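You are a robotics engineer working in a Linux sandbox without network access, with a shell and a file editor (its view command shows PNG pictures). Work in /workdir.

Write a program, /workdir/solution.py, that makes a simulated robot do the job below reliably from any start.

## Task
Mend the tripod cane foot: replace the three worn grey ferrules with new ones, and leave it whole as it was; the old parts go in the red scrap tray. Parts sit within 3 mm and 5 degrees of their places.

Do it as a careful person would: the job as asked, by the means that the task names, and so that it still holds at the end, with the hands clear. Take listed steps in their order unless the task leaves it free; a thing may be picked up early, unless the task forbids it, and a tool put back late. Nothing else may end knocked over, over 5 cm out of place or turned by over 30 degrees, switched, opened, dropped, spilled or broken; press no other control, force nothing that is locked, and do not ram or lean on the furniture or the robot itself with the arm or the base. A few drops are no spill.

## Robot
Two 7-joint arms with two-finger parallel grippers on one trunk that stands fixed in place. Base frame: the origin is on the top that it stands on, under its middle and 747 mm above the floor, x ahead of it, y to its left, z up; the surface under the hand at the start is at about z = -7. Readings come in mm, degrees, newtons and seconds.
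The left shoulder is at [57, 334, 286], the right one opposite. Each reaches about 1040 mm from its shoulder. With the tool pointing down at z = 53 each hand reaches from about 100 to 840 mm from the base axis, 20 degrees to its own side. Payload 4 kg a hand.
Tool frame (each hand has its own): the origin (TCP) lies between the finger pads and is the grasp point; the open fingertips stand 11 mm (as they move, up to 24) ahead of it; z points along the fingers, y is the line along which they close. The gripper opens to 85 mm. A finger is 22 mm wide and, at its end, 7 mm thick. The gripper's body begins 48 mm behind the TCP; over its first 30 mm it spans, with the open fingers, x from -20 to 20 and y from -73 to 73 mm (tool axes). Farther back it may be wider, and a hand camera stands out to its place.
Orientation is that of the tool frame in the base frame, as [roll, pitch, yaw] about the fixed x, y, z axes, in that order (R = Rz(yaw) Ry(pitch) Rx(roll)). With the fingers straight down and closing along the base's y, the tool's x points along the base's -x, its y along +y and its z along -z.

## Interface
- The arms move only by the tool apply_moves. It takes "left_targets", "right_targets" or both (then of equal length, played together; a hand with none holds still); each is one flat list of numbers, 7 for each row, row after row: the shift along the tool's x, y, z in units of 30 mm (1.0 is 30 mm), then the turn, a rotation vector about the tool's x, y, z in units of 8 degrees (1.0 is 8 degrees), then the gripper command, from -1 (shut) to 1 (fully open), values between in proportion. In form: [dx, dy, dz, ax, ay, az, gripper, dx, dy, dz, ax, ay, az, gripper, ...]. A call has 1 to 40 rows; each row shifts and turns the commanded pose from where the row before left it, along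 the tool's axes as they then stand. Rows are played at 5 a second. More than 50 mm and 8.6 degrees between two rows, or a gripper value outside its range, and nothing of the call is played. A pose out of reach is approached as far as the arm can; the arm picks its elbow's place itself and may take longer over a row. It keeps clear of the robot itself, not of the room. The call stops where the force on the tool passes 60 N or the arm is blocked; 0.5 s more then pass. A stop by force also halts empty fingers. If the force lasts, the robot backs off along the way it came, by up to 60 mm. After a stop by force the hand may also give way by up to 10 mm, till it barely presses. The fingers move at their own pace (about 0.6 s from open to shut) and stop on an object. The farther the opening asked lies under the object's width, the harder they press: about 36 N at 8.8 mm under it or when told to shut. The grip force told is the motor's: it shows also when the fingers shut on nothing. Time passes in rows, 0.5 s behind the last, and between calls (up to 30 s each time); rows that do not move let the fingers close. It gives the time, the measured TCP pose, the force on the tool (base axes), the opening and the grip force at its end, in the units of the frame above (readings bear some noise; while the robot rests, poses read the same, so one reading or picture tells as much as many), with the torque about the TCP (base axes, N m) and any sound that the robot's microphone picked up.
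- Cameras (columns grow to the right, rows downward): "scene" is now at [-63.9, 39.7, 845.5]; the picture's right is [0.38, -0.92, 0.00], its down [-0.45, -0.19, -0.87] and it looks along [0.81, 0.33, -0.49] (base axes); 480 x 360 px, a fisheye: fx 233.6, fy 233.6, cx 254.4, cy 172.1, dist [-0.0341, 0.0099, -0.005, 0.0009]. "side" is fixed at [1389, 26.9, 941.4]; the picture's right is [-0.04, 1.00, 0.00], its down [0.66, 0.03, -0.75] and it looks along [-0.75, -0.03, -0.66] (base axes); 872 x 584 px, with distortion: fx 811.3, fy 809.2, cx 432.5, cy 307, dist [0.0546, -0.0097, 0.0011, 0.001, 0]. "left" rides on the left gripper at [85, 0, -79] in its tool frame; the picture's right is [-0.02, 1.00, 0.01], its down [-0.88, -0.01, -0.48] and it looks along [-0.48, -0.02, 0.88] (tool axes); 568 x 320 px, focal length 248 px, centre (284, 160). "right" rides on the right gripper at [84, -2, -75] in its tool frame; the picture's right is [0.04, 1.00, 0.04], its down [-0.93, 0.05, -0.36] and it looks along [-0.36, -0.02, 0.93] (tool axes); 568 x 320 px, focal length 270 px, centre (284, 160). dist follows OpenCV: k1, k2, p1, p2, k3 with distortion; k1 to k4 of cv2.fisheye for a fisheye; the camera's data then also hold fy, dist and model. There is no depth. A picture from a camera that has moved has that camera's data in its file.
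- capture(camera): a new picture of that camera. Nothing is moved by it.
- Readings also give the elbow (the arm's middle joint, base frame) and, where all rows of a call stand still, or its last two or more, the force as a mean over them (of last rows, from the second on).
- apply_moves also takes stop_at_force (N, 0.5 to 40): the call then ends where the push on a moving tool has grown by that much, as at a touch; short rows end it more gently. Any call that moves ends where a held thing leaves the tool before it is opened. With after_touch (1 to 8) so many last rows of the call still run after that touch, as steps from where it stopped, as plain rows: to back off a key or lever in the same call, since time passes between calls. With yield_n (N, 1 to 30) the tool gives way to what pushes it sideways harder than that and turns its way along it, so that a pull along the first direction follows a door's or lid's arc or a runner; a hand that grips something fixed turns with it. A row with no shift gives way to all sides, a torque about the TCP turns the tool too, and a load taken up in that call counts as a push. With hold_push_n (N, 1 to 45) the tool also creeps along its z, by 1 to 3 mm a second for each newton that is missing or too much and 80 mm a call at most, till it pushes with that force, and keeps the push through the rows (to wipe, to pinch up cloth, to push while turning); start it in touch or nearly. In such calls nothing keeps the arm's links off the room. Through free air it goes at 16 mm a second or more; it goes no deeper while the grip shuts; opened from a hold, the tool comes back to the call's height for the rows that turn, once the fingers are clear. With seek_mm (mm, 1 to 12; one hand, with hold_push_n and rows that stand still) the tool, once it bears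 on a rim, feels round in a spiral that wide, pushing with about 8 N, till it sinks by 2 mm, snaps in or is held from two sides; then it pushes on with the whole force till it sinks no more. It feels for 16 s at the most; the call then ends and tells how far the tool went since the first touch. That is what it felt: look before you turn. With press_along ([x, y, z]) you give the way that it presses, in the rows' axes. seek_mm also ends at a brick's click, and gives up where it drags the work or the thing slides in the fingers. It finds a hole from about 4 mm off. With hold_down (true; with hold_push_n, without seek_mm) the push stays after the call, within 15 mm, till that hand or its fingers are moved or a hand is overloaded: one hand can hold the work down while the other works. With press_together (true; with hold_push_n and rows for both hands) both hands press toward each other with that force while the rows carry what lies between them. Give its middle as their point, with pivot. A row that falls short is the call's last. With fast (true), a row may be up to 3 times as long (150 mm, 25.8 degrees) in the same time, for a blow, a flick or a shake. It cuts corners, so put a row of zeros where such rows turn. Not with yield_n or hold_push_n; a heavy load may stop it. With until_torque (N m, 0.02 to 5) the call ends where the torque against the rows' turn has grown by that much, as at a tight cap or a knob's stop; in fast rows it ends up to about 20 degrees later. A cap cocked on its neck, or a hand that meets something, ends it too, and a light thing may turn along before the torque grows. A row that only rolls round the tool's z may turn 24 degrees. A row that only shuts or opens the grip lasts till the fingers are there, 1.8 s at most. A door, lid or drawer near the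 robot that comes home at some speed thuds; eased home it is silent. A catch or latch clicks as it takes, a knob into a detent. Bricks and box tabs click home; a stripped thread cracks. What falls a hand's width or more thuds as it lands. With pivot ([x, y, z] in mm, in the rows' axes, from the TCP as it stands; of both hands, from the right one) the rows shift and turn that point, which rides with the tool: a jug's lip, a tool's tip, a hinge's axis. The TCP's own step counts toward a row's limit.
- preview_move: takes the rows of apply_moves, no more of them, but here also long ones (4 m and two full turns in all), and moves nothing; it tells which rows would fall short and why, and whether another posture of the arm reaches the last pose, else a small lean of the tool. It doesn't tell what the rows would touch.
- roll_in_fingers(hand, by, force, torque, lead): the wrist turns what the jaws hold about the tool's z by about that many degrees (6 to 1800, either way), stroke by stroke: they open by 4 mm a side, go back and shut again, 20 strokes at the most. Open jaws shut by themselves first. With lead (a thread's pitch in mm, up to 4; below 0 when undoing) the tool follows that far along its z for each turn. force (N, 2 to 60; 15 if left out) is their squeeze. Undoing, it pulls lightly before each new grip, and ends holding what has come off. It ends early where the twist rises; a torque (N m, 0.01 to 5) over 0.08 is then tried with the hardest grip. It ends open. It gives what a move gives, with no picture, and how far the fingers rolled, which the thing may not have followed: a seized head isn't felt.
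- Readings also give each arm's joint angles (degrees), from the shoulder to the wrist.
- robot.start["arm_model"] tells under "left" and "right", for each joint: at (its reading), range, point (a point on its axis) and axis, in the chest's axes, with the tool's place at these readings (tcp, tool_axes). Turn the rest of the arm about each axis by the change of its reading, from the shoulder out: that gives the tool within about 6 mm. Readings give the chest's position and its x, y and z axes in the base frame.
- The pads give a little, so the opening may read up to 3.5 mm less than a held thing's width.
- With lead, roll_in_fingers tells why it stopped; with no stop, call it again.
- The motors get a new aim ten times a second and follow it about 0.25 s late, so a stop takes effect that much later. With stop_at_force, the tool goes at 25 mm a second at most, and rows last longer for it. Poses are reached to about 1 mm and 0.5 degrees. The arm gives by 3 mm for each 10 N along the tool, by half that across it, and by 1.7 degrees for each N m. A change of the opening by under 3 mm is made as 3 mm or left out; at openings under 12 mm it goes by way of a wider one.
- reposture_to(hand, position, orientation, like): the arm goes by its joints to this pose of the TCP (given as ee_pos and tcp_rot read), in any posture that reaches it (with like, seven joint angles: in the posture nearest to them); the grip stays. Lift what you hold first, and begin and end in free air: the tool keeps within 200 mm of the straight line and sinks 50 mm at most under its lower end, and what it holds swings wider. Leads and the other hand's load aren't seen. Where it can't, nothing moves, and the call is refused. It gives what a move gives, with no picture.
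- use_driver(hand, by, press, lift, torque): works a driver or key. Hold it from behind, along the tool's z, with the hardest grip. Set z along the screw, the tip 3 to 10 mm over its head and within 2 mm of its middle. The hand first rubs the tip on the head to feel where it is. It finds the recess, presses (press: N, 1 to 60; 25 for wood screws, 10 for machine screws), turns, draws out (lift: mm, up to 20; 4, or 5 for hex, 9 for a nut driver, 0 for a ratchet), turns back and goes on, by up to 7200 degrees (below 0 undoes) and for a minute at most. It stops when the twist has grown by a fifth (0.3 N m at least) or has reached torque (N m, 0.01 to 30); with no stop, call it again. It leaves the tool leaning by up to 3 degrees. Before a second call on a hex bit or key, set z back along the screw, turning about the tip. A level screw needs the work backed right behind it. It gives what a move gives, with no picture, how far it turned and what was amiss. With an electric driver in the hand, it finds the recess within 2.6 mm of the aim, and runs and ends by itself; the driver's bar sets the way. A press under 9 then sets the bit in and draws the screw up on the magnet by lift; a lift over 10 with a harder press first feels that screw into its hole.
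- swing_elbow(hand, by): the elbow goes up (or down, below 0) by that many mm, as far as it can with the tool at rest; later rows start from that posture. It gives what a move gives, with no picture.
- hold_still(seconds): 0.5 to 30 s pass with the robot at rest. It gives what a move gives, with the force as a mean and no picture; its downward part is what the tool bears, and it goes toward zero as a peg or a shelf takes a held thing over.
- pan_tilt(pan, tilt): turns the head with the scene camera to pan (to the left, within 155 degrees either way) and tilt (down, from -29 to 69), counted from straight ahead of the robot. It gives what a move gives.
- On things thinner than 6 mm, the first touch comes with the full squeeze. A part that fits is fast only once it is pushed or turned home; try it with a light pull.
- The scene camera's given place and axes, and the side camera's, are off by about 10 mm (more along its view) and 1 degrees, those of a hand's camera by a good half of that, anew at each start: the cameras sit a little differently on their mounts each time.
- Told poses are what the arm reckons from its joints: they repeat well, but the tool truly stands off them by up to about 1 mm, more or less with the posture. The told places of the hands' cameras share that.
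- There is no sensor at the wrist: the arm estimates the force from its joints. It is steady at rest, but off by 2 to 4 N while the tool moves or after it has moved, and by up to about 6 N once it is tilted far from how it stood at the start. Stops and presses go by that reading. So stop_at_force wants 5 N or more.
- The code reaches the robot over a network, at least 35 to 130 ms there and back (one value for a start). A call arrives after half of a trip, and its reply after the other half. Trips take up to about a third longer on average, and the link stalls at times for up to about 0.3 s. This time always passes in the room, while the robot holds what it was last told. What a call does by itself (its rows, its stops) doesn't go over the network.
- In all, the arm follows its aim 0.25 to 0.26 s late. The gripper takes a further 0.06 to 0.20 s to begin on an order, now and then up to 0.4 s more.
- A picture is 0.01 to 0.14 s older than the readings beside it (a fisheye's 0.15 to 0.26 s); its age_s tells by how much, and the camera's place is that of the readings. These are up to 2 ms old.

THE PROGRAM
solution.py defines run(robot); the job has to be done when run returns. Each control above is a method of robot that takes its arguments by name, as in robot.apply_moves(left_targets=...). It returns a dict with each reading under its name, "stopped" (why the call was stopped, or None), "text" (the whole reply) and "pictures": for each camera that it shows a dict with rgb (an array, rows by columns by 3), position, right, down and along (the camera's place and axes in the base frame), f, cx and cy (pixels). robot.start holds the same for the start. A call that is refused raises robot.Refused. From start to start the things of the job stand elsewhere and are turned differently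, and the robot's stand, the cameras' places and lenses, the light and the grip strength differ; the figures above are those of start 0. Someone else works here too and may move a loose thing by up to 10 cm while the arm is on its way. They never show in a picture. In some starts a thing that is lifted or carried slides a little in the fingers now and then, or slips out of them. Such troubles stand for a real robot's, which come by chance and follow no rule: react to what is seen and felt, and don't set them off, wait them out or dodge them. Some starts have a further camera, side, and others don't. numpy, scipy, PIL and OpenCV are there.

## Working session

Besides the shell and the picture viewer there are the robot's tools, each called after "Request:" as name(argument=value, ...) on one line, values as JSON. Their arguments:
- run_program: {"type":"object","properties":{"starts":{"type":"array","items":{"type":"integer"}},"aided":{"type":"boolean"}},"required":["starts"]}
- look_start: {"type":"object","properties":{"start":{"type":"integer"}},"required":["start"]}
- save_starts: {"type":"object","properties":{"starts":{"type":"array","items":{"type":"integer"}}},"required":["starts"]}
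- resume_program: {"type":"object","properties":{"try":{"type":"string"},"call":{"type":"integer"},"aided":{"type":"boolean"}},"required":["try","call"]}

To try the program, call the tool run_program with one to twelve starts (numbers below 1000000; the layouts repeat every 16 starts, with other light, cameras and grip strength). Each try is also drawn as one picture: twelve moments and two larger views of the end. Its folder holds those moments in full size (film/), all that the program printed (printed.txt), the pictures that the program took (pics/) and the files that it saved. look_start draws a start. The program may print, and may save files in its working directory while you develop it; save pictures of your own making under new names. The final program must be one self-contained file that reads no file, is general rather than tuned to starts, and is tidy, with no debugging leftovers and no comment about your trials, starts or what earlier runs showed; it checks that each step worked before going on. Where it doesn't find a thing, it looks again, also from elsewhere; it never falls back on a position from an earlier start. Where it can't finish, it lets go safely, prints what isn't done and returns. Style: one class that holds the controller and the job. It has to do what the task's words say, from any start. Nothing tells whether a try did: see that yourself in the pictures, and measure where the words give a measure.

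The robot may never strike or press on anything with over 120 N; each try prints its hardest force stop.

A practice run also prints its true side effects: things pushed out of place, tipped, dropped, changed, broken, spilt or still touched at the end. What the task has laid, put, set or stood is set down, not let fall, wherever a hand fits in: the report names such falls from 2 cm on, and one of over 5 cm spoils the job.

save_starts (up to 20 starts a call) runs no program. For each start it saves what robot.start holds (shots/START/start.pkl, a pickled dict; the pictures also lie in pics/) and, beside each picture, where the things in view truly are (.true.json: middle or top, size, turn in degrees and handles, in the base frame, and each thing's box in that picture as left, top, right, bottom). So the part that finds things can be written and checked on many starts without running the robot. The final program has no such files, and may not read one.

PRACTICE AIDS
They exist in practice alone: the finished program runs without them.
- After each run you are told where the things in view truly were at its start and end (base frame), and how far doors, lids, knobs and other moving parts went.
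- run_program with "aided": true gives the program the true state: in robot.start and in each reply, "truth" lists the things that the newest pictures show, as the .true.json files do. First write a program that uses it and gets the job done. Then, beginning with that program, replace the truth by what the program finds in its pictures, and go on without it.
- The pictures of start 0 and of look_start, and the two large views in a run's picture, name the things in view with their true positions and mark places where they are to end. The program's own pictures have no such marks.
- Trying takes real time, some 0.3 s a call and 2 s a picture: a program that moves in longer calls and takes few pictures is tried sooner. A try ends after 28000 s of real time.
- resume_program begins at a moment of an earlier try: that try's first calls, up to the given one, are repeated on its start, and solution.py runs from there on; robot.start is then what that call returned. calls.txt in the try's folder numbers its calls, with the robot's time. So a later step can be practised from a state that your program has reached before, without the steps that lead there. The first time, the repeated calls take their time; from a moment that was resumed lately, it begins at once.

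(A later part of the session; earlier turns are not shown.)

View /workdir/runs/029_start8006/film.png

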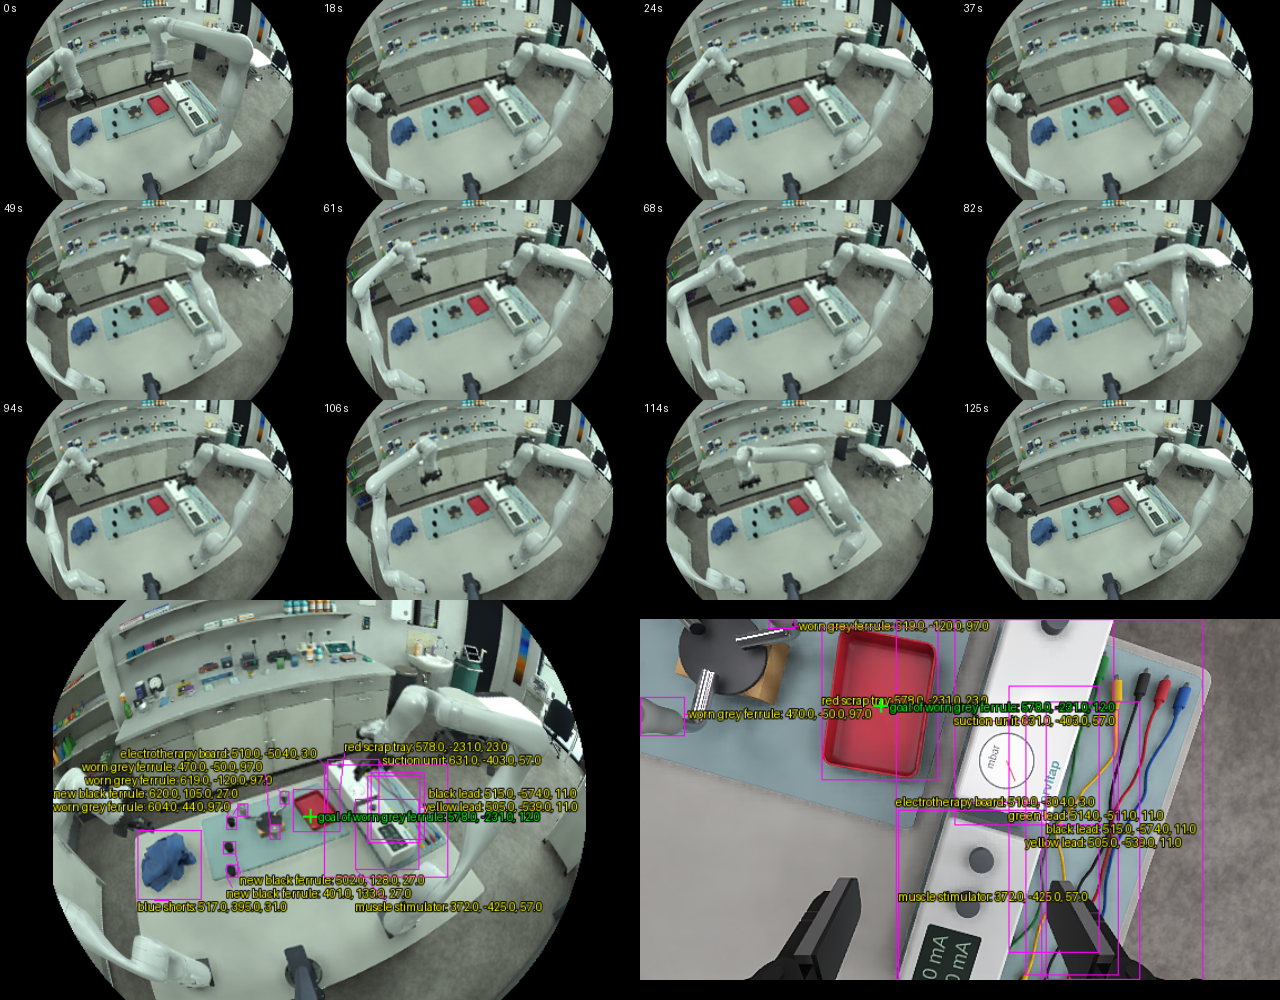

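Request:
run_program(starts=[8006])

```text
start 8006: the program ran to its end; ended at 517 s after 335 calls; force stops 0; side effects: none; picture: runs/030_start8006/film.png
truly, at the start (base frame, mm): new black ferrule middle [620.0, 105.0, 27.0], turned -30.0 degrees; new black ferrule middle [502.0, 128.0, 27.0], turned -21.0 degrees; new black ferrule middle [401.0, 133.0, 27.0], turned -130.0 degrees; worn grey ferrule middle [619.0, -120.0, 97.0], turned 95.0 degrees; worn grey ferrule middle [604.0, 44.0, 97.0], turned 95.0 degrees; worn grey ferrule middle [470.0, -50.0, 97.0], turned 95.0 degrees; scrap top [578.0, -231.0, 12.0], turned 102.0 degrees; tripod cane foot middle [540.0, -44.0, 57.0], turned 95.0 degrees; blue shorts middle [517.0, 395.0, 31.0], its own corners (two of the hem, then the upper outer ends) [[568.0, 391.0, 0.0], [551.0, 509.0, 0.0], [442.0, 513.0, 3.0], [430.0, 362.0, 1.0]], the middle of its top edge [492.0, 472.0, 0.0], 19% lying open; red scrap tray middle [578.0, -231.0, 23.0], turned 102.0 degrees; muscle stimulator middle [372.0, -425.0, 57.0], turned 5.0 degrees; cane repair board middle [565.0, -42.0, 18.0], turned 95.0 degrees; suction unit middle [631.0, -403.0, 57.0], turned 5.0 degrees
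truly, at the end (base frame, mm): new black ferrule middle [621.0, -119.0, 97.0], turned -29.0 degrees; new black ferrule middle [471.0, -52.0, 97.0], turned -31.0 degrees; new black ferrule middle [604.0, 44.0, 97.0], turned -97.0 degrees; worn grey ferrule middle [626.0, -206.0, 31.0], turned 67.0 degrees; worn grey ferrule middle [530.0, -227.0, 31.0], turned 142.0 degrees; worn grey ferrule middle [576.0, -213.0, 31.0], turned 6.0 degrees; scrap top [579.0, -231.0, 12.0], turned 102.0 degrees; muscle stimulator middle [372.0, -425.0, 57.0], turned 5.0 degrees; blue shorts middle [517.0, 395.0, 31.0], its own corners (two of the hem, then the upper outer ends) [[568.0, 391.0, 0.0], [551.0, 509.0, 0.0], [442.0, 513.0, 3.0], [430.0, 362.0, 1.0]], the middle of its top edge [492.0, 472.0, 0.0], 19% lying open; suction unit middle [631.0, -403.0, 57.0], turned 5.0 degrees; green lead middle [514.0, -511.0, 11.0]; electrotherapy board middle [510.0, -504.0, 3.0], turned 5.0 degrees; red scrap tray middle [579.0, -231.0, 23.0], turned 102.0 degrees; yellow lead middle [505.0, -539.0, 11.0]; black lead middle [515.0, -574.0, 11.0]; green plug middle [293.0, -503.0, 15.0], turned 70.0 degrees
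Done: the new ferrules are fitted and the worn ones are in the scrap tray.
```

```bash
cd /workdir; cp solution.py src/old/clean_030.py
```

```text
(no output)
```

Request:
run_program(starts=[9601,9606,9608,9610,9612,9614,9600,9602,9603,9604,9605,9607])

```text
start 9601: the program ran to its end; ended at 538 s after 340 calls; force stops 0; side effects: none; picture: runs/031_start9601/film.png
truly, at the start (base frame, mm): new black ferrule middle [590.0, -79.0, 25.0], turned -125.0 degrees; new black ferrule middle [564.0, 72.0, 25.0], turned -4.0 degrees; new black ferrule middle [412.0, 219.0, 25.0], turned -22.0 degrees; worn grey ferrule middle [519.0, -94.0, 95.0], turned 102.0 degrees; worn grey ferrule middle [486.0, 67.0, 95.0], turned 102.0 degrees; worn grey ferrule middle [364.0, -42.0, 95.0], turned 102.0 degrees; scrap top [476.0, -228.0, 11.0], turned -73.0 degrees; red scrap tray middle [476.0, -228.0, 22.0], turned -73.0 degrees; suction unit middle [565.0, -373.0, 55.0], turned 12.0 degrees; tripod cane foot middle [433.0, -28.0, 56.0], turned 102.0 degrees; blue shorts middle [358.0, 405.0, 29.0], its own corners (two of the hem, then the upper outer ends) [[410.0, 407.0, -2.0], [379.0, 523.0, -2.0], [271.0, 514.0, 2.0], [276.0, 362.0, 0.0]], the middle of its top edge [324.0, 479.0, -2.0], 19% lying open; cane repair board middle [457.0, -23.0, 17.0], turned 102.0 degrees; muscle stimulator middle [310.0, -426.0, 55.0], turned 12.0 degrees; green lead middle [456.0, -486.0, 9.0]; electrotherapy board middle [456.0, -488.0, 2.0], turned 12.0 degrees; yellow lead middle [462.0, -509.0, 9.0]
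truly, at the end (base frame, mm): new black ferrule middle [517.0, -96.0, 95.0], turned -95.0 degrees; new black ferrule middle [487.0, 66.0, 95.0], turned 26.0 degrees; new black ferrule middle [363.0, -41.0, 95.0], turned -21.0 degrees; worn grey ferrule middle [525.0, -224.0, 29.0], turned 40.0 degrees; worn grey ferrule middle [425.0, -227.0, 29.0], turned -124.0 degrees; worn grey ferrule middle [471.0, -213.0, 29.0], turned 177.0 degrees; scrap top [476.0, -228.0, 11.0], turned -73.0 degrees; suction unit middle [565.0, -373.0, 55.0], turned 12.0 degrees; blue shorts middle [358.0, 405.0, 29.0], its own corners (two of the hem, then the upper outer ends) [[410.0, 407.0, -2.0], [379.0, 523.0, -2.0], [271.0, 514.0, 2.0], [276.0, 362.0, 0.0]], the middle of its top edge [324.0, 479.0, -2.0], 19% lying open; muscle stimulator middle [310.0, -426.0, 55.0], turned 12.0 degrees; green lead middle [456.0, -486.0, 9.0]; red scrap tray middle [476.0, -228.0, 22.0], turned -73.0 degrees; electrotherapy board middle [456.0, -488.0, 2.0], turned 12.0 degrees; yellow lead middle [462.0, -509.0, 9.0]; black lead middle [449.0, -553.0, 11.0]; red lead middle [465.0, -572.0, 9.0]
Done: the new ferrules are fitted and the worn ones are in the scrap tray.

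start 9606: the program ran to its end; ended at 564 s after 346 calls; force stops 0; side effects: none; picture: runs/031_start9606/film.png
truly, at the start (base frame, mm): new black ferrule middle [620.0, 105.0, 27.0], turned -30.0 degrees; new black ferrule middle [502.0, 128.0, 27.0], turned -21.0 degrees; new black ferrule middle [401.0, 133.0, 27.0], turned -130.0 degrees; worn grey ferrule middle [619.0, -120.0, 97.0], turned 95.0 degrees; worn grey ferrule middle [604.0, 44.0, 97.0], turned 95.0 degrees; worn grey ferrule middle [470.0, -50.0, 97.0], turned 95.0 degrees; scrap top [578.0, -231.0, 12.0], turned 102.0 degrees; red scrap tray middle [578.0, -231.0, 23.0], turned 102.0 degrees; muscle stimulator middle [372.0, -425.0, 57.0], turned 5.0 degrees; suction unit middle [631.0, -403.0, 57.0], turned 5.0 degrees; tripod cane foot middle [540.0, -44.0, 57.0], turned 95.0 degrees; blue shorts middle [517.0, 395.0, 31.0], its own corners (two of the hem, then the upper outer ends) [[568.0, 391.0, 0.0], [551.0, 509.0, 0.0], [442.0, 513.0, 3.0], [430.0, 362.0, 1.0]], the middle of its top edge [492.0, 472.0, 0.0], 19% lying open; cane repair board middle [565.0, -42.0, 18.0], turned 95.0 degrees; green lead middle [513.0, -510.0, 11.0]; electrotherapy board middle [510.0, -504.0, 3.0], turned 5.0 degrees; yellow lead middle [506.0, -539.0, 11.0]
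truly, at the end (base frame, mm): new black ferrule middle [604.0, 45.0, 97.0], turned -30.0 degrees; new black ferrule middle [620.0, -118.0, 97.0], turned -49.0 degrees; new black ferrule middle [471.0, -51.0, 97.0], turned -144.0 degrees; worn grey ferrule middle [619.0, -206.0, 31.0], turned 66.0 degrees; worn grey ferrule middle [527.0, -229.0, 31.0], turned 143.0 degrees; worn grey ferrule middle [573.0, -215.0, 31.0], turned 5.0 degrees; scrap top [579.0, -231.0, 12.0], turned 102.0 degrees; muscle stimulator middle [372.0, -425.0, 57.0], turned 5.0 degrees; blue shorts middle [517.0, 395.0, 31.0], its own corners (two of the hem, then the upper outer ends) [[568.0, 391.0, 0.0], [551.0, 509.0, 0.0], [442.0, 513.0, 3.0], [430.0, 362.0, 1.0]], the middle of its top edge [492.0, 472.0, 0.0], 19% lying open; suction unit middle [631.0, -403.0, 57.0], turned 5.0 degrees; green lead middle [513.0, -510.0, 11.0]; electrotherapy board middle [510.0, -504.0, 3.0], turned 5.0 degrees; red scrap tray middle [579.0, -231.0, 23.0], turned 102.0 degrees; yellow lead middle [506.0, -539.0, 11.0]; black lead middle [515.0, -574.0, 11.0]; red lead middle [518.0, -594.0, 11.0]
Setback: stopped in row 4 (left hand): the held thing left the tool; the commanded pose is now the measured one
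Done: the new ferrules are fitted and the worn ones are in the scrap tray.

start 9608: the program ran to its end; ended at 589 s after 374 calls; force stops 0; side effects: none; picture: runs/031_start9608/film.png
truly, at the start (base frame, mm): new black ferrule middle [683.0, 157.0, 10.0], turned -179.0 degrees; new black ferrule middle [636.0, 92.0, 20.0], turned -128.0 degrees; new black ferrule middle [466.0, 167.0, 20.0], turned 86.0 degrees; worn grey ferrule middle [557.0, -66.0, 90.0], turned 88.0 degrees; worn grey ferrule middle [562.0, 98.0, 90.0], turned 88.0 degrees; worn grey ferrule middle [418.0, 20.0, 90.0], turned 88.0 degrees; scrap top [499.0, -187.0, 5.0], turned -90.0 degrees; red scrap tray middle [499.0, -187.0, 16.0], turned -90.0 degrees; tripod cane foot middle [489.0, 18.0, 50.0], turned 88.0 degrees; suction unit middle [537.0, -348.0, 50.0], turned -2.0 degrees; cane repair board middle [513.0, 18.0, 11.0], turned 88.0 degrees; muscle stimulator middle [277.0, -341.0, 50.0], turned -2.0 degrees; green lead middle [406.0, -431.0, 4.0]; electrotherapy board middle [404.0, -434.0, -4.0], turned -2.0 degrees; yellow lead middle [395.0, -460.0, 6.0]
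truly, at the end (base frame, mm): new black ferrule middle [561.0, -66.0, 90.0], turned 164.0 degrees; new black ferrule middle [563.0, 98.0, 90.0], turned -160.0 degrees; new black ferrule middle [420.0, 17.0, 90.0], turned 77.0 degrees; worn grey ferrule middle [548.0, -198.0, 24.0], turned -174.0 degrees; worn grey ferrule middle [453.0, -170.0, 24.0], turned 120.0 degrees; worn grey ferrule middle [501.0, -173.0, 24.0], turned 12.0 degrees; scrap top [500.0, -188.0, 5.0], turned -90.0 degrees; suction unit middle [537.0, -348.0, 50.0], turned -2.0 degrees; blue shorts middle [517.0, 457.0, 24.0], its own corners (two of the hem, then the upper outer ends) [[567.0, 447.0, -7.0], [564.0, 567.0, -7.0], [457.0, 583.0, -4.0], [427.0, 434.0, -6.0]], the middle of its top edge [501.0, 536.0, -7.0], 19% lying open; green lead middle [406.0, -431.0, 4.0]; electrotherapy board middle [404.0, -434.0, -4.0], turned -2.0 degrees; yellow lead middle [395.0, -460.0, 6.0]; muscle stimulator middle [277.0, -341.0, 50.0], turned -2.0 degrees; black lead middle [412.0, -498.0, 8.0]; yellow plug middle [580.0, -472.0, 8.0], turned -118.0 degrees; red lead middle [402.0, -525.0, 4.0]
Done: the new ferrules are fitted and the worn ones are in the scrap tray.

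start 9610: the program ran to its end; ended at 539 s after 338 calls; force stops 0; side effects: none; picture: runs/031_start9610/film.png
truly, at the start (base frame, mm): new black ferrule middle [625.0, -74.0, 25.0], turned 144.0 degrees; new black ferrule middle [626.0, 199.0, 25.0], turned 99.0 degrees; new black ferrule middle [395.0, 193.0, 25.0], turned -91.0 degrees; worn grey ferrule middle [578.0, -101.0, 95.0], turned 95.0 degrees; worn grey ferrule middle [565.0, 63.0, 95.0], turned 95.0 degrees; worn grey ferrule middle [430.0, -31.0, 95.0], turned 95.0 degrees; scrap top [531.0, -218.0, 10.0], turned -72.0 degrees; tripod cane foot middle [501.0, -25.0, 55.0], turned 95.0 degrees; red scrap tray middle [531.0, -218.0, 21.0], turned -72.0 degrees; cane repair board middle [525.0, -23.0, 16.0], turned 95.0 degrees; muscle stimulator middle [331.0, -405.0, 55.0], turned 5.0 degrees; suction unit middle [590.0, -384.0, 55.0], turned 5.0 degrees
truly, at the end (base frame, mm): new black ferrule middle [566.0, 63.0, 95.0], turned 175.0 degrees; new black ferrule middle [431.0, -31.0, 95.0], turned 68.0 degrees; new black ferrule middle [579.0, -101.0, 95.0], turned -73.0 degrees; worn grey ferrule middle [559.0, -193.0, 29.0], turned 64.0 degrees; worn grey ferrule middle [483.0, -218.0, 29.0], turned -160.0 degrees; worn grey ferrule middle [519.0, -203.0, 29.0], turned 5.0 degrees; scrap top [530.0, -219.0, 10.0], turned -72.0 degrees; blue shorts middle [479.0, 415.0, 29.0], its own corners (two of the hem, then the upper outer ends) [[531.0, 410.0, -3.0], [514.0, 529.0, -3.0], [405.0, 533.0, 1.0], [392.0, 382.0, -1.0]], the middle of its top edge [455.0, 491.0, -3.0], 19% lying open; suction unit middle [590.0, -384.0, 55.0], turned 5.0 degrees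; muscle stimulator middle [331.0, -405.0, 55.0], turned 5.0 degrees; electrotherapy board middle [468.0, -484.0, 1.0], turned 5.0 degrees; green lead middle [466.0, -504.0, 9.0]; red scrap tray middle [530.0, -219.0, 21.0], turned -72.0 degrees; yellow lead middle [448.0, -525.0, 9.0]; black lead middle [472.0, -544.0, 9.0]; red lead middle [476.0, -575.0, 9.0]
Done: the new ferrules are fitted and the worn ones are in the scrap tray.

start 9612: the program ran to its end; ended at 519 s after 335 calls; force stops 0; side effects: none; picture: runs/031_start9612/film.png
truly, at the start (base frame, mm): new black ferrule middle [643.0, 186.0, 20.0], turned -161.0 degrees; new black ferrule middle [564.0, 225.0, 20.0], turned 43.0 degrees; new black ferrule middle [381.0, 287.0, 20.0], turned -136.0 degrees; worn grey ferrule middle [599.0, 11.0, 90.0], turned 98.0 degrees; worn grey ferrule middle [578.0, 174.0, 90.0], turned 98.0 degrees; worn grey ferrule middle [448.0, 74.0, 90.0], turned 98.0 degrees; scrap top [611.0, -94.0, 5.0], turned 97.0 degrees; blue shorts middle [474.0, 521.0, 24.0], its own corners (two of the hem, then the upper outer ends) [[526.0, 519.0, -7.0], [504.0, 637.0, -7.0], [395.0, 635.0, -4.0], [389.0, 484.0, -6.0]], the middle of its top edge [446.0, 596.0, -7.0], 19% lying open; muscle stimulator middle [367.0, -305.0, 50.0], turned 8.0 degrees; tripod cane foot middle [518.0, 83.0, 50.0], turned 98.0 degrees; red scrap tray middle [611.0, -94.0, 16.0], turned 97.0 degrees; suction unit middle [625.0, -271.0, 50.0], turned 8.0 degrees; cane repair board middle [542.0, 86.0, 11.0], turned 98.0 degrees; green lead middle [491.0, -390.0, 5.0]; electrotherapy board middle [508.0, -377.0, -4.0], turned 8.0 degrees; green plug middle [310.0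, -381.0, 9.0], turned 54.0 degrees
truly, at the end (base frame, mm): new black ferrule middle [580.0, 175.0, 90.0], turned -117.0 degrees; new black ferrule middle [601.0, 12.0, 90.0], turned 40.0 degrees; new black ferrule middle [449.0, 75.0, 90.0], turned -135.0 degrees; worn grey ferrule middle [655.0, -73.0, 24.0], turned 69.0 degrees; worn grey ferrule middle [561.0, -85.0, 24.0], turned 129.0 degrees; worn grey ferrule middle [609.0, -79.0, 24.0], turned 127.0 degrees; scrap top [612.0, -93.0, 5.0], turned 97.0 degrees; muscle stimulator middle [367.0, -305.0, 50.0], turned 8.0 degrees; green lead middle [491.0, -390.0, 5.0]; yellow lead middle [525.0, -412.0, 4.0]; electrotherapy board middle [508.0, -377.0, -4.0], turned 8.0 degrees; black lead middle [504.0, -444.0, 4.0]; red lead middle [520.0, -469.0, 4.0]; blue shorts middle [474.0, 521.0, 24.0], its own corners (two of the hem, then the upper outer ends) [[526.0, 519.0, -7.0], [504.0, 637.0, -7.0], [395.0, 635.0, -4.0], [389.0, 484.0, -6.0]], the middle of its top edge [446.0, 596.0, -7.0], 19% lying open; suction unit middle [625.0, -271.0, 50.0], turned 8.0 degrees; blue lead middle [525.0, -499.0, 4.0]
Done: the new ferrules are fitted and the worn ones are in the scrap tray.

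start 9614: the program ran to its end; ended at 521 s after 323 calls; force stops 0; side effects: none; picture: runs/031_start9614/film.png
truly, at the start (base frame, mm): new black ferrule middle [672.0, 157.0, 22.0], turned -28.0 degrees; new black ferrule middle [563.0, 81.0, 22.0], turned 160.0 degrees; new black ferrule middle [416.0, 32.0, 22.0], turned -126.0 degrees; worn grey ferrule middle [586.0, -142.0, 92.0], turned 85.0 degrees; worn grey ferrule middle [601.0, 22.0, 92.0], turned 85.0 degrees; worn grey ferrule middle [452.0, -47.0, 92.0], turned 85.0 degrees; scrap top [515.0, -234.0, 8.0], turned -108.0 degrees; red scrap tray middle [515.0, -234.0, 19.0], turned -108.0 degrees; tripod cane foot middle [523.0, -54.0, 53.0], turned 85.0 degrees; muscle stimulator middle [289.0, -398.0, 52.0], turned -5.0 degrees; suction unit middle [548.0, -422.0, 52.0], turned -5.0 degrees; cane repair board middle [547.0, -56.0, 14.0], turned 85.0 degrees; blue shorts middle [578.0, 383.0, 26.0], its own corners (two of the hem, then the upper outer ends) [[628.0, 370.0, -5.0], [632.0, 489.0, -5.0], [526.0, 512.0, -1.0], [487.0, 366.0, -3.0]], the middle of its top edge [567.0, 463.0, -5.0], 19% lying open
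truly, at the end (base frame, mm): new black ferrule middle [601.0, 23.0, 92.0], turned -35.0 degrees; new black ferrule middle [589.0, -140.0, 92.0], turned 173.0 degrees; new black ferrule middle [453.0, -49.0, 92.0], turned -125.0 degrees; worn grey ferrule middle [466.0, -230.0, 26.0], turned -173.0 degrees; worn grey ferrule middle [557.0, -261.0, 26.0], turned 113.0 degrees; worn grey ferrule middle [512.0, -244.0, 26.0], turned 40.0 degrees; scrap top [515.0, -234.0, 8.0], turned -108.0 degrees; suction unit middle [548.0, -422.0, 52.0], turned -5.0 degrees; blue shorts middle [578.0, 383.0, 26.0], its own corners (two of the hem, then the upper outer ends) [[628.0, 370.0, -5.0], [632.0, 489.0, -5.0], [526.0, 512.0, -1.0], [487.0, 366.0, -3.0]], the middle of its top edge [567.0, 463.0, -5.0], 19% lying open; muscle stimulator middle [289.0, -398.0, 52.0], turned -5.0 degrees; red scrap tray middle [515.0, -234.0, 19.0], turned -108.0 degrees; electrotherapy board middle [410.0, -500.0, -1.0], turned -5.0 degrees; yellow lead middle [406.0, -539.0, 6.0]; black lead middle [395.0, -548.0, 8.0]; green lead middle [409.0, -567.0, 9.0]; green plug middle [621.0, -531.0, 11.0], turned -86.0 degrees
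Setback: a new ferrule is not where it was
Done: the new ferrules are fitted and the worn ones are in the scrap tray.

start 9600: the program ran to its end; ended at 511 s after 306 calls; force stops 0; side effects: none; picture: runs/031_start9600/film.png
truly, at the start (base frame, mm): new black ferrule middle [698.0, 190.0, 21.0], turned -128.0 degrees; new black ferrule middle [708.0, 73.0, 21.0], turned 115.0 degrees; new black ferrule middle [504.0, 135.0, 21.0], turned 67.0 degrees; worn grey ferrule middle [617.0, -87.0, 91.0], turned 92.0 degrees; worn grey ferrule middle [612.0, 77.0, 91.0], turned 92.0 degrees; worn grey ferrule middle [473.0, -9.0, 91.0], turned 92.0 degrees; scrap top [607.0, -198.0, 7.0], turned -97.0 degrees; red scrap tray middle [607.0, -198.0, 18.0], turned -97.0 degrees; suction unit middle [613.0, -370.0, 51.0], turned 2.0 degrees; tripod cane foot middle [543.0, -7.0, 52.0], turned 92.0 degrees; muscle stimulator middle [353.0, -378.0, 51.0], turned 2.0 degrees; blue shorts middle [546.0, 433.0, 25.0], its own corners (two of the hem, then the upper outer ends) [[597.0, 426.0, -6.0], [587.0, 545.0, -6.0], [478.0, 555.0, -2.0], [457.0, 405.0, -4.0]], the middle of its top edge [525.0, 511.0, -6.0], 19% lying open; cane repair board middle [568.0, -6.0, 13.0], turned 92.0 degrees; electrotherapy board middle [486.0, -464.0, -2.0], turned 2.0 degrees; yellow lead middle [487.0, -503.0, 5.0]; green plug middle [686.0, -457.0, 10.0], turned -54.0 degrees
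truly, at the end (base frame, mm): new black ferrule middle [617.0, -88.0, 91.0], turned -144.0 degrees; new black ferrule middle [613.0, 76.0, 91.0], turned 81.0 degrees; new black ferrule middle [473.0, -10.0, 91.0], turned 51.0 degrees; worn grey ferrule middle [653.0, -190.0, 25.0], turned 47.0 degrees; worn grey ferrule middle [556.0, -205.0, 25.0], turned 137.0 degrees; worn grey ferrule middle [604.0, -182.0, 25.0], turned 17.0 degrees; scrap top [606.0, -199.0, 7.0], turned -96.0 degrees; muscle stimulator middle [353.0, -378.0, 51.0], turned 2.0 degrees; blue shorts middle [546.0, 433.0, 25.0], its own corners (two of the hem, then the upper outer ends) [[597.0, 426.0, -6.0], [587.0, 545.0, -6.0], [478.0, 555.0, -2.0], [457.0, 405.0, -4.0]], the middle of its top edge [525.0, 511.0, -6.0], 19% lying open; suction unit middle [613.0, -370.0, 51.0], turned 2.0 degrees; electrotherapy board middle [486.0, -464.0, -2.0], turned 2.0 degrees; yellow lead middle [487.0, -503.0, 5.0]; black lead middle [478.0, -518.0, 8.0]; green lead middle [479.0, -522.0, 9.0]; red lead middle [488.0, -544.0, 5.0]; green plug middle [284.0, -459.0, 10.0], turned 26.0 degrees
Done: the new ferrules are fitted and the worn ones are in the scrap tray.

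start 9602: the program ran to its end; ended at 551 s after 339 calls; force stops 0; side effects: none; picture: runs/031_start9602/film.png
truly, at the start (base frame, mm): new black ferrule middle [591.0, 38.0, 22.0], turned -86.0 degrees; new black ferrule middle [612.0, 143.0, 22.0], turned -34.0 degrees; new black ferrule middle [522.0, 208.0, 22.0], turned -110.0 degrees; worn grey ferrule middle [546.0, -115.0, 92.0], turned 94.0 degrees; worn grey ferrule middle [534.0, 48.0, 92.0], turned 94.0 degrees; worn grey ferrule middle [398.0, -43.0, 92.0], turned 94.0 degrees; scrap top [487.0, -210.0, 8.0], turned -93.0 degrees; red scrap tray middle [487.0, -210.0, 19.0], turned -93.0 degrees; suction unit middle [554.0, -398.0, 52.0], turned 4.0 degrees; tripod cane foot middle [469.0, -38.0, 53.0], turned 94.0 degrees; muscle stimulator middle [294.0, -417.0, 52.0], turned 4.0 degrees; cane repair board middle [493.0, -37.0, 14.0], turned 94.0 degrees; green lead middle [435.0, -504.0, 7.0]; electrotherapy board middle [430.0, -497.0, -1.0], turned 4.0 degrees; yellow lead middle [421.0, -532.0, 7.0]; yellow plug middle [641.0, -515.0, 11.0], turned -71.0 degrees
truly, at the end (base frame, mm): new black ferrule middle [534.0, 48.0, 92.0], turned -114.0 degrees; new black ferrule middle [547.0, -115.0, 92.0], turned -53.0 degrees; new black ferrule middle [399.0, -45.0, 92.0], turned -91.0 degrees; worn grey ferrule middle [536.0, -224.0, 26.0], turned 168.0 degrees; worn grey ferrule middle [441.0, -192.0, 26.0], turned 110.0 degrees; worn grey ferrule middle [484.0, -191.0, 26.0], turned 50.0 degrees; scrap top [487.0, -210.0, 8.0], turned -93.0 degrees; suction unit middle [554.0, -398.0, 52.0], turned 4.0 degrees; blue shorts middle [453.0, 401.0, 27.0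], its own corners (two of the hem, then the upper outer ends) [[504.0, 396.0, -5.0], [489.0, 515.0, -5.0], [380.0, 520.0, -1.0], [365.0, 369.0, -3.0]], the middle of its top edge [429.0, 478.0, -5.0], 19% lying open; muscle stimulator middle [294.0, -417.0, 52.0], turned 4.0 degrees; green lead middle [435.0, -504.0, 7.0]; electrotherapy board middle [430.0, -497.0, -1.0], turned 4.0 degrees; red scrap tray middle [487.0, -210.0, 19.0], turned -93.0 degrees; yellow lead middle [421.0, -532.0, 7.0]; black lead middle [429.0, -580.0, 9.0]; green plug middle [661.0, -480.0, 11.0], turned -81.0 degrees
Done: the new ferrules are fitted and the worn ones are in the scrap tray.

start 9603: the program ran to its end; ended at 536 s after 332 calls; force stops 0; side effects: none; picture: runs/031_start9603/film.png
truly, at the start (base frame, mm): new black ferrule middle [678.0, 20.0, 27.0], turned -23.0 degrees; new black ferrule middle [686.0, 138.0, 27.0], turned 102.0 degrees; new black ferrule middle [444.0, 110.0, 27.0], turned 158.0 degrees; worn grey ferrule middle [617.0, -55.0, 97.0], turned 100.0 degrees; worn grey ferrule middle [588.0, 107.0, 97.0], turned 100.0 degrees; worn grey ferrule middle [463.0, 0.0, 97.0], turned 100.0 degrees; scrap top [590.0, -166.0, 13.0], turned -83.0 degrees; tripod cane foot middle [533.0, 13.0, 58.0], turned 100.0 degrees; muscle stimulator middle [401.0, -382.0, 57.0], turned 10.0 degrees; red scrap tray middle [590.0, -166.0, 24.0], turned -83.0 degrees; cane repair board middle [556.0, 17.0, 19.0], turned 100.0 degrees
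truly, at the end (base frame, mm): new black ferrule middle [617.0, -55.0, 97.0], turned -24.0 degrees; new black ferrule middle [464.0, 2.0, 97.0], turned 102.0 degrees; new black ferrule middle [590.0, 106.0, 97.0], turned -173.0 degrees; worn grey ferrule middle [536.0, -159.0, 31.0], turned 55.0 degrees; worn grey ferrule middle [632.0, -146.0, 31.0], turned 145.0 degrees; worn grey ferrule middle [583.0, -152.0, 31.0], turned 161.0 degrees; scrap top [585.0, -167.0, 13.0], turned -83.0 degrees; muscle stimulator middle [401.0, -382.0, 57.0], turned 10.0 degrees; blue shorts middle [468.0, 448.0, 32.0], its own corners (two of the hem, then the upper outer ends) [[520.0, 449.0, 0.0], [492.0, 565.0, 0.0], [383.0, 558.0, 4.0], [385.0, 407.0, 2.0]], the middle of its top edge [436.0, 522.0, 0.0], 19% lying open; green lead middle [530.0, -445.0, 12.0]; electrotherapy board middle [545.0, -447.0, 4.0], turned 10.0 degrees; suction unit middle [656.0, -335.0, 57.0], turned 10.0 degrees; yellow lead middle [539.0, -498.0, 13.0]; black lead middle [569.0, -522.0, 14.0]; red lead middle [559.0, -528.0, 12.0]; green plug middle [319.0, -487.0, 16.0], turned 100.0 degrees
Setback: the place for setting a ferrule down is taken
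Done: the new ferrules are fitted and the worn ones are in the scrap tray.

start 9604: the program ran to its end; ended at 601 s after 379 calls; force stops 0; side effects: none; picture: runs/031_start9604/film.png
truly, at the start (base frame, mm): new black ferrule middle [582.0, 155.0, 19.0], turned 71.0 degrees; new black ferrule middle [501.0, 149.0, 19.0], turned 170.0 degrees; new black ferrule middle [385.0, 163.0, 19.0], turned 114.0 degrees; worn grey ferrule middle [533.0, -90.0, 89.0], turned 102.0 degrees; worn grey ferrule middle [499.0, 70.0, 89.0], turned 102.0 degrees; worn grey ferrule middle [377.0, -39.0, 89.0], turned 102.0 degrees; scrap top [487.0, -188.0, 4.0], turned -86.0 degrees; tripod cane foot middle [446.0, -25.0, 49.0], turned 102.0 degrees; red scrap tray middle [487.0, -188.0, 15.0], turned -86.0 degrees; blue shorts middle [370.0, 408.0, 23.0], its own corners (two of the hem, then the upper outer ends) [[422.0, 411.0, -8.0], [390.0, 526.0, -8.0], [282.0, 516.0, -5.0], [288.0, 365.0, -7.0]], the middle of its top edge [336.0, 481.0, -8.0], 19% lying open; cane repair board middle [470.0, -20.0, 10.0], turned 102.0 degrees; suction unit middle [580.0, -370.0, 49.0], turned 12.0 degrees; muscle stimulator middle [326.0, -424.0, 49.0], turned 12.0 degrees
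truly, at the end (base frame, mm): new black ferrule middle [500.0, 71.0, 89.0], turned -10.0 degrees; new black ferrule middle [377.0, -38.0, 89.0], turned 151.0 degrees; new black ferrule middle [533.0, -89.0, 89.0], turned 84.0 degrees; worn grey ferrule middle [535.0, -196.0, 23.0], turned 42.0 degrees; worn grey ferrule middle [439.0, -175.0, 23.0], turned 132.0 degrees; worn grey ferrule middle [485.0, -171.0, 23.0], turned 172.0 degrees; scrap top [488.0, -186.0, 4.0], turned -86.0 degrees; suction unit middle [580.0, -370.0, 49.0], turned 12.0 degrees; blue shorts middle [370.0, 408.0, 23.0], its own corners (two of the hem, then the upper outer ends) [[422.0, 411.0, -8.0], [390.0, 526.0, -8.0], [282.0, 516.0, -5.0], [288.0, 365.0, -7.0]], the middle of its top edge [336.0, 481.0, -8.0], 19% lying open; muscle stimulator middle [326.0, -424.0, 49.0], turned 12.0 degrees; green lead middle [472.0, -486.0, 3.0]; yellow lead middle [481.0, -498.0, 4.0]; electrotherapy board middle [471.0, -485.0, -5.0], turned 12.0 degrees; black lead middle [475.0, -537.0, 3.0]; red scrap tray middle [488.0, -186.0, 15.0], turned -86.0 degrees; red lead middle [481.0, -568.0, 3.0]
Setback: a new ferrule is not where it was
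Done: the new ferrules are fitted and the worn ones are in the scrap tray.

start 9605: the program ran to its end; ended at 552 s after 336 calls; force stops 0; side effects: none; picture: runs/031_start9605/film.png
truly, at the start (base frame, mm): new black ferrule middle [598.0, 95.0, 19.0], turned 74.0 degrees; new black ferrule middle [539.0, 182.0, 19.0], turned 41.0 degrees; new black ferrule middle [355.0, 7.0, 19.0], turned 116.0 degrees; worn grey ferrule middle [621.0, -61.0, 89.0], turned 121.0 degrees; worn grey ferrule middle [537.0, 80.0, 89.0], turned 121.0 degrees; worn grey ferrule middle [457.0, -63.0, 89.0], turned 121.0 degrees; scrap top [629.0, -181.0, 5.0], turned 134.0 degrees; muscle stimulator middle [531.0, -443.0, 49.0], turned 31.0 degrees; red scrap tray middle [629.0, -181.0, 16.0], turned 134.0 degrees; tripod cane foot middle [518.0, -27.0, 50.0], turned 121.0 degrees; suction unit middle [755.0, -310.0, 49.0], turned 31.0 degrees; cane repair board middle [539.0, -14.0, 11.0], turned 121.0 degrees; blue shorts middle [306.0, 359.0, 24.0], its own corners (two of the hem, then the upper outer ends) [[354.0, 378.0, -8.0], [288.0, 477.0, -8.0], [188.0, 433.0, -4.0], [242.0, 291.0, -6.0]], the middle of its top edge [250.0, 417.0, -8.0], 19% lying open; electrotherapy board middle [689.0, -454.0, -4.0], turned 31.0 degrees; yellow lead middle [691.0, -482.0, 4.0]; green lead middle [710.0, -490.0, 7.0]
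truly, at the end (base frame, mm): new black ferrule middle [538.0, 80.0, 89.0], turned 104.0 degrees; new black ferrule middle [622.0, -61.0, 89.0], turned 40.0 degrees; new black ferrule middle [458.0, -64.0, 89.0], turned 88.0 degrees; worn grey ferrule middle [671.0, -155.0, 23.0], turned 106.0 degrees; worn grey ferrule middle [582.0, -203.0, 23.0], turned -134.0 degrees; worn grey ferrule middle [617.0, -167.0, 23.0], turned 31.0 degrees; scrap top [630.0, -181.0, 5.0], turned 134.0 degrees; muscle stimulator middle [531.0, -443.0, 49.0], turned 31.0 degrees; blue shorts middle [306.0, 359.0, 24.0], its own corners (two of the hem, then the upper outer ends) [[354.0, 378.0, -8.0], [288.0, 477.0, -8.0], [188.0, 433.0, -4.0], [242.0, 291.0, -6.0]], the middle of its top edge [250.0, 417.0, -8.0], 19% lying open; yellow plug middle [506.0, -598.0, 8.0], turned 113.0 degrees; red scrap tray middle [630.0, -181.0, 16.0], turned 134.0 degrees; electrotherapy board middle [689.0, -454.0, -4.0], turned 31.0 degrees; yellow lead middle [691.0, -482.0, 4.0]; suction unit middle [755.0, -310.0, 49.0], turned 31.0 degrees; black plug middle [522.0, -622.0, 8.0], turned -58.0 degrees; green lead middle [710.0, -490.0, 7.0]
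Done: the new ferrules are fitted and the worn ones are in the scrap tray.

start 9607: the program ran to its end; ended at 511 s after 312 calls; force stops 0; side effects: none; picture: runs/031_start9607/film.png
truly, at the start (base frame, mm): new black ferrule middle [612.0, -37.0, 24.0], turned 96.0 degrees; new black ferrule middle [485.0, 184.0, 24.0], turned -114.0 degrees; new black ferrule middle [377.0, 142.0, 24.0], turned 83.0 degrees; worn grey ferrule middle [550.0, -130.0, 94.0], turned 95.0 degrees; worn grey ferrule middle [535.0, 34.0, 94.0], turned 95.0 degrees; worn grey ferrule middle [401.0, -61.0, 94.0], turned 95.0 degrees; scrap top [486.0, -230.0, 9.0], turned -83.0 degrees; tripod cane foot middle [472.0, -55.0, 54.0], turned 95.0 degrees; cane repair board middle [496.0, -52.0, 15.0], turned 95.0 degrees; blue shorts middle [447.0, 385.0, 28.0], its own corners (two of the hem, then the upper outer ends) [[498.0, 381.0, -4.0], [481.0, 499.0, -4.0], [372.0, 502.0, 0.0], [360.0, 351.0, -2.0]], the middle of its top edge [421.0, 461.0, -4.0], 19% lying open; red scrap tray middle [486.0, -230.0, 20.0], turned -83.0 degrees
truly, at the end (base frame, mm): new black ferrule middle [551.0, -130.0, 94.0], turned 95.0 degrees; new black ferrule middle [402.0, -61.0, 94.0], turned -114.0 degrees; new black ferrule middle [536.0, 34.0, 94.0], turned 53.0 degrees; worn grey ferrule middle [536.0, -237.0, 28.0], turned 35.0 degrees; worn grey ferrule middle [438.0, -220.0, 28.0], turned 126.0 degrees; worn grey ferrule middle [485.0, -213.0, 28.0], turned 6.0 degrees; scrap top [486.0, -230.0, 9.0], turned -83.0 degrees; suction unit middle [563.0, -413.0, 54.0], turned 5.0 degrees; blue shorts middle [447.0, 385.0, 28.0], its own corners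 (two of the hem, then the upper outer ends) [[498.0, 381.0, -4.0], [481.0, 499.0, -4.0], [372.0, 502.0, 0.0], [360.0, 351.0, -2.0]], the middle of its top edge [421.0, 461.0, -4.0], 19% lying open; muscle stimulator middle [304.0, -436.0, 54.0], turned 5.0 degrees; red scrap tray middle [486.0, -230.0, 20.0], turned -83.0 degrees; green lead middle [447.0, -524.0, 8.0]; electrotherapy board middle [442.0, -514.0, 0.0], turned 5.0 degrees; yellow lead middle [449.0, -549.0, 8.0]; black lead middle [442.0, -580.0, 8.0]; green plug middle [670.0, -491.0, 12.0], turned 99.0 degrees
Done: the new ferrules are fitted and the worn ones are in the scrap tray.
```

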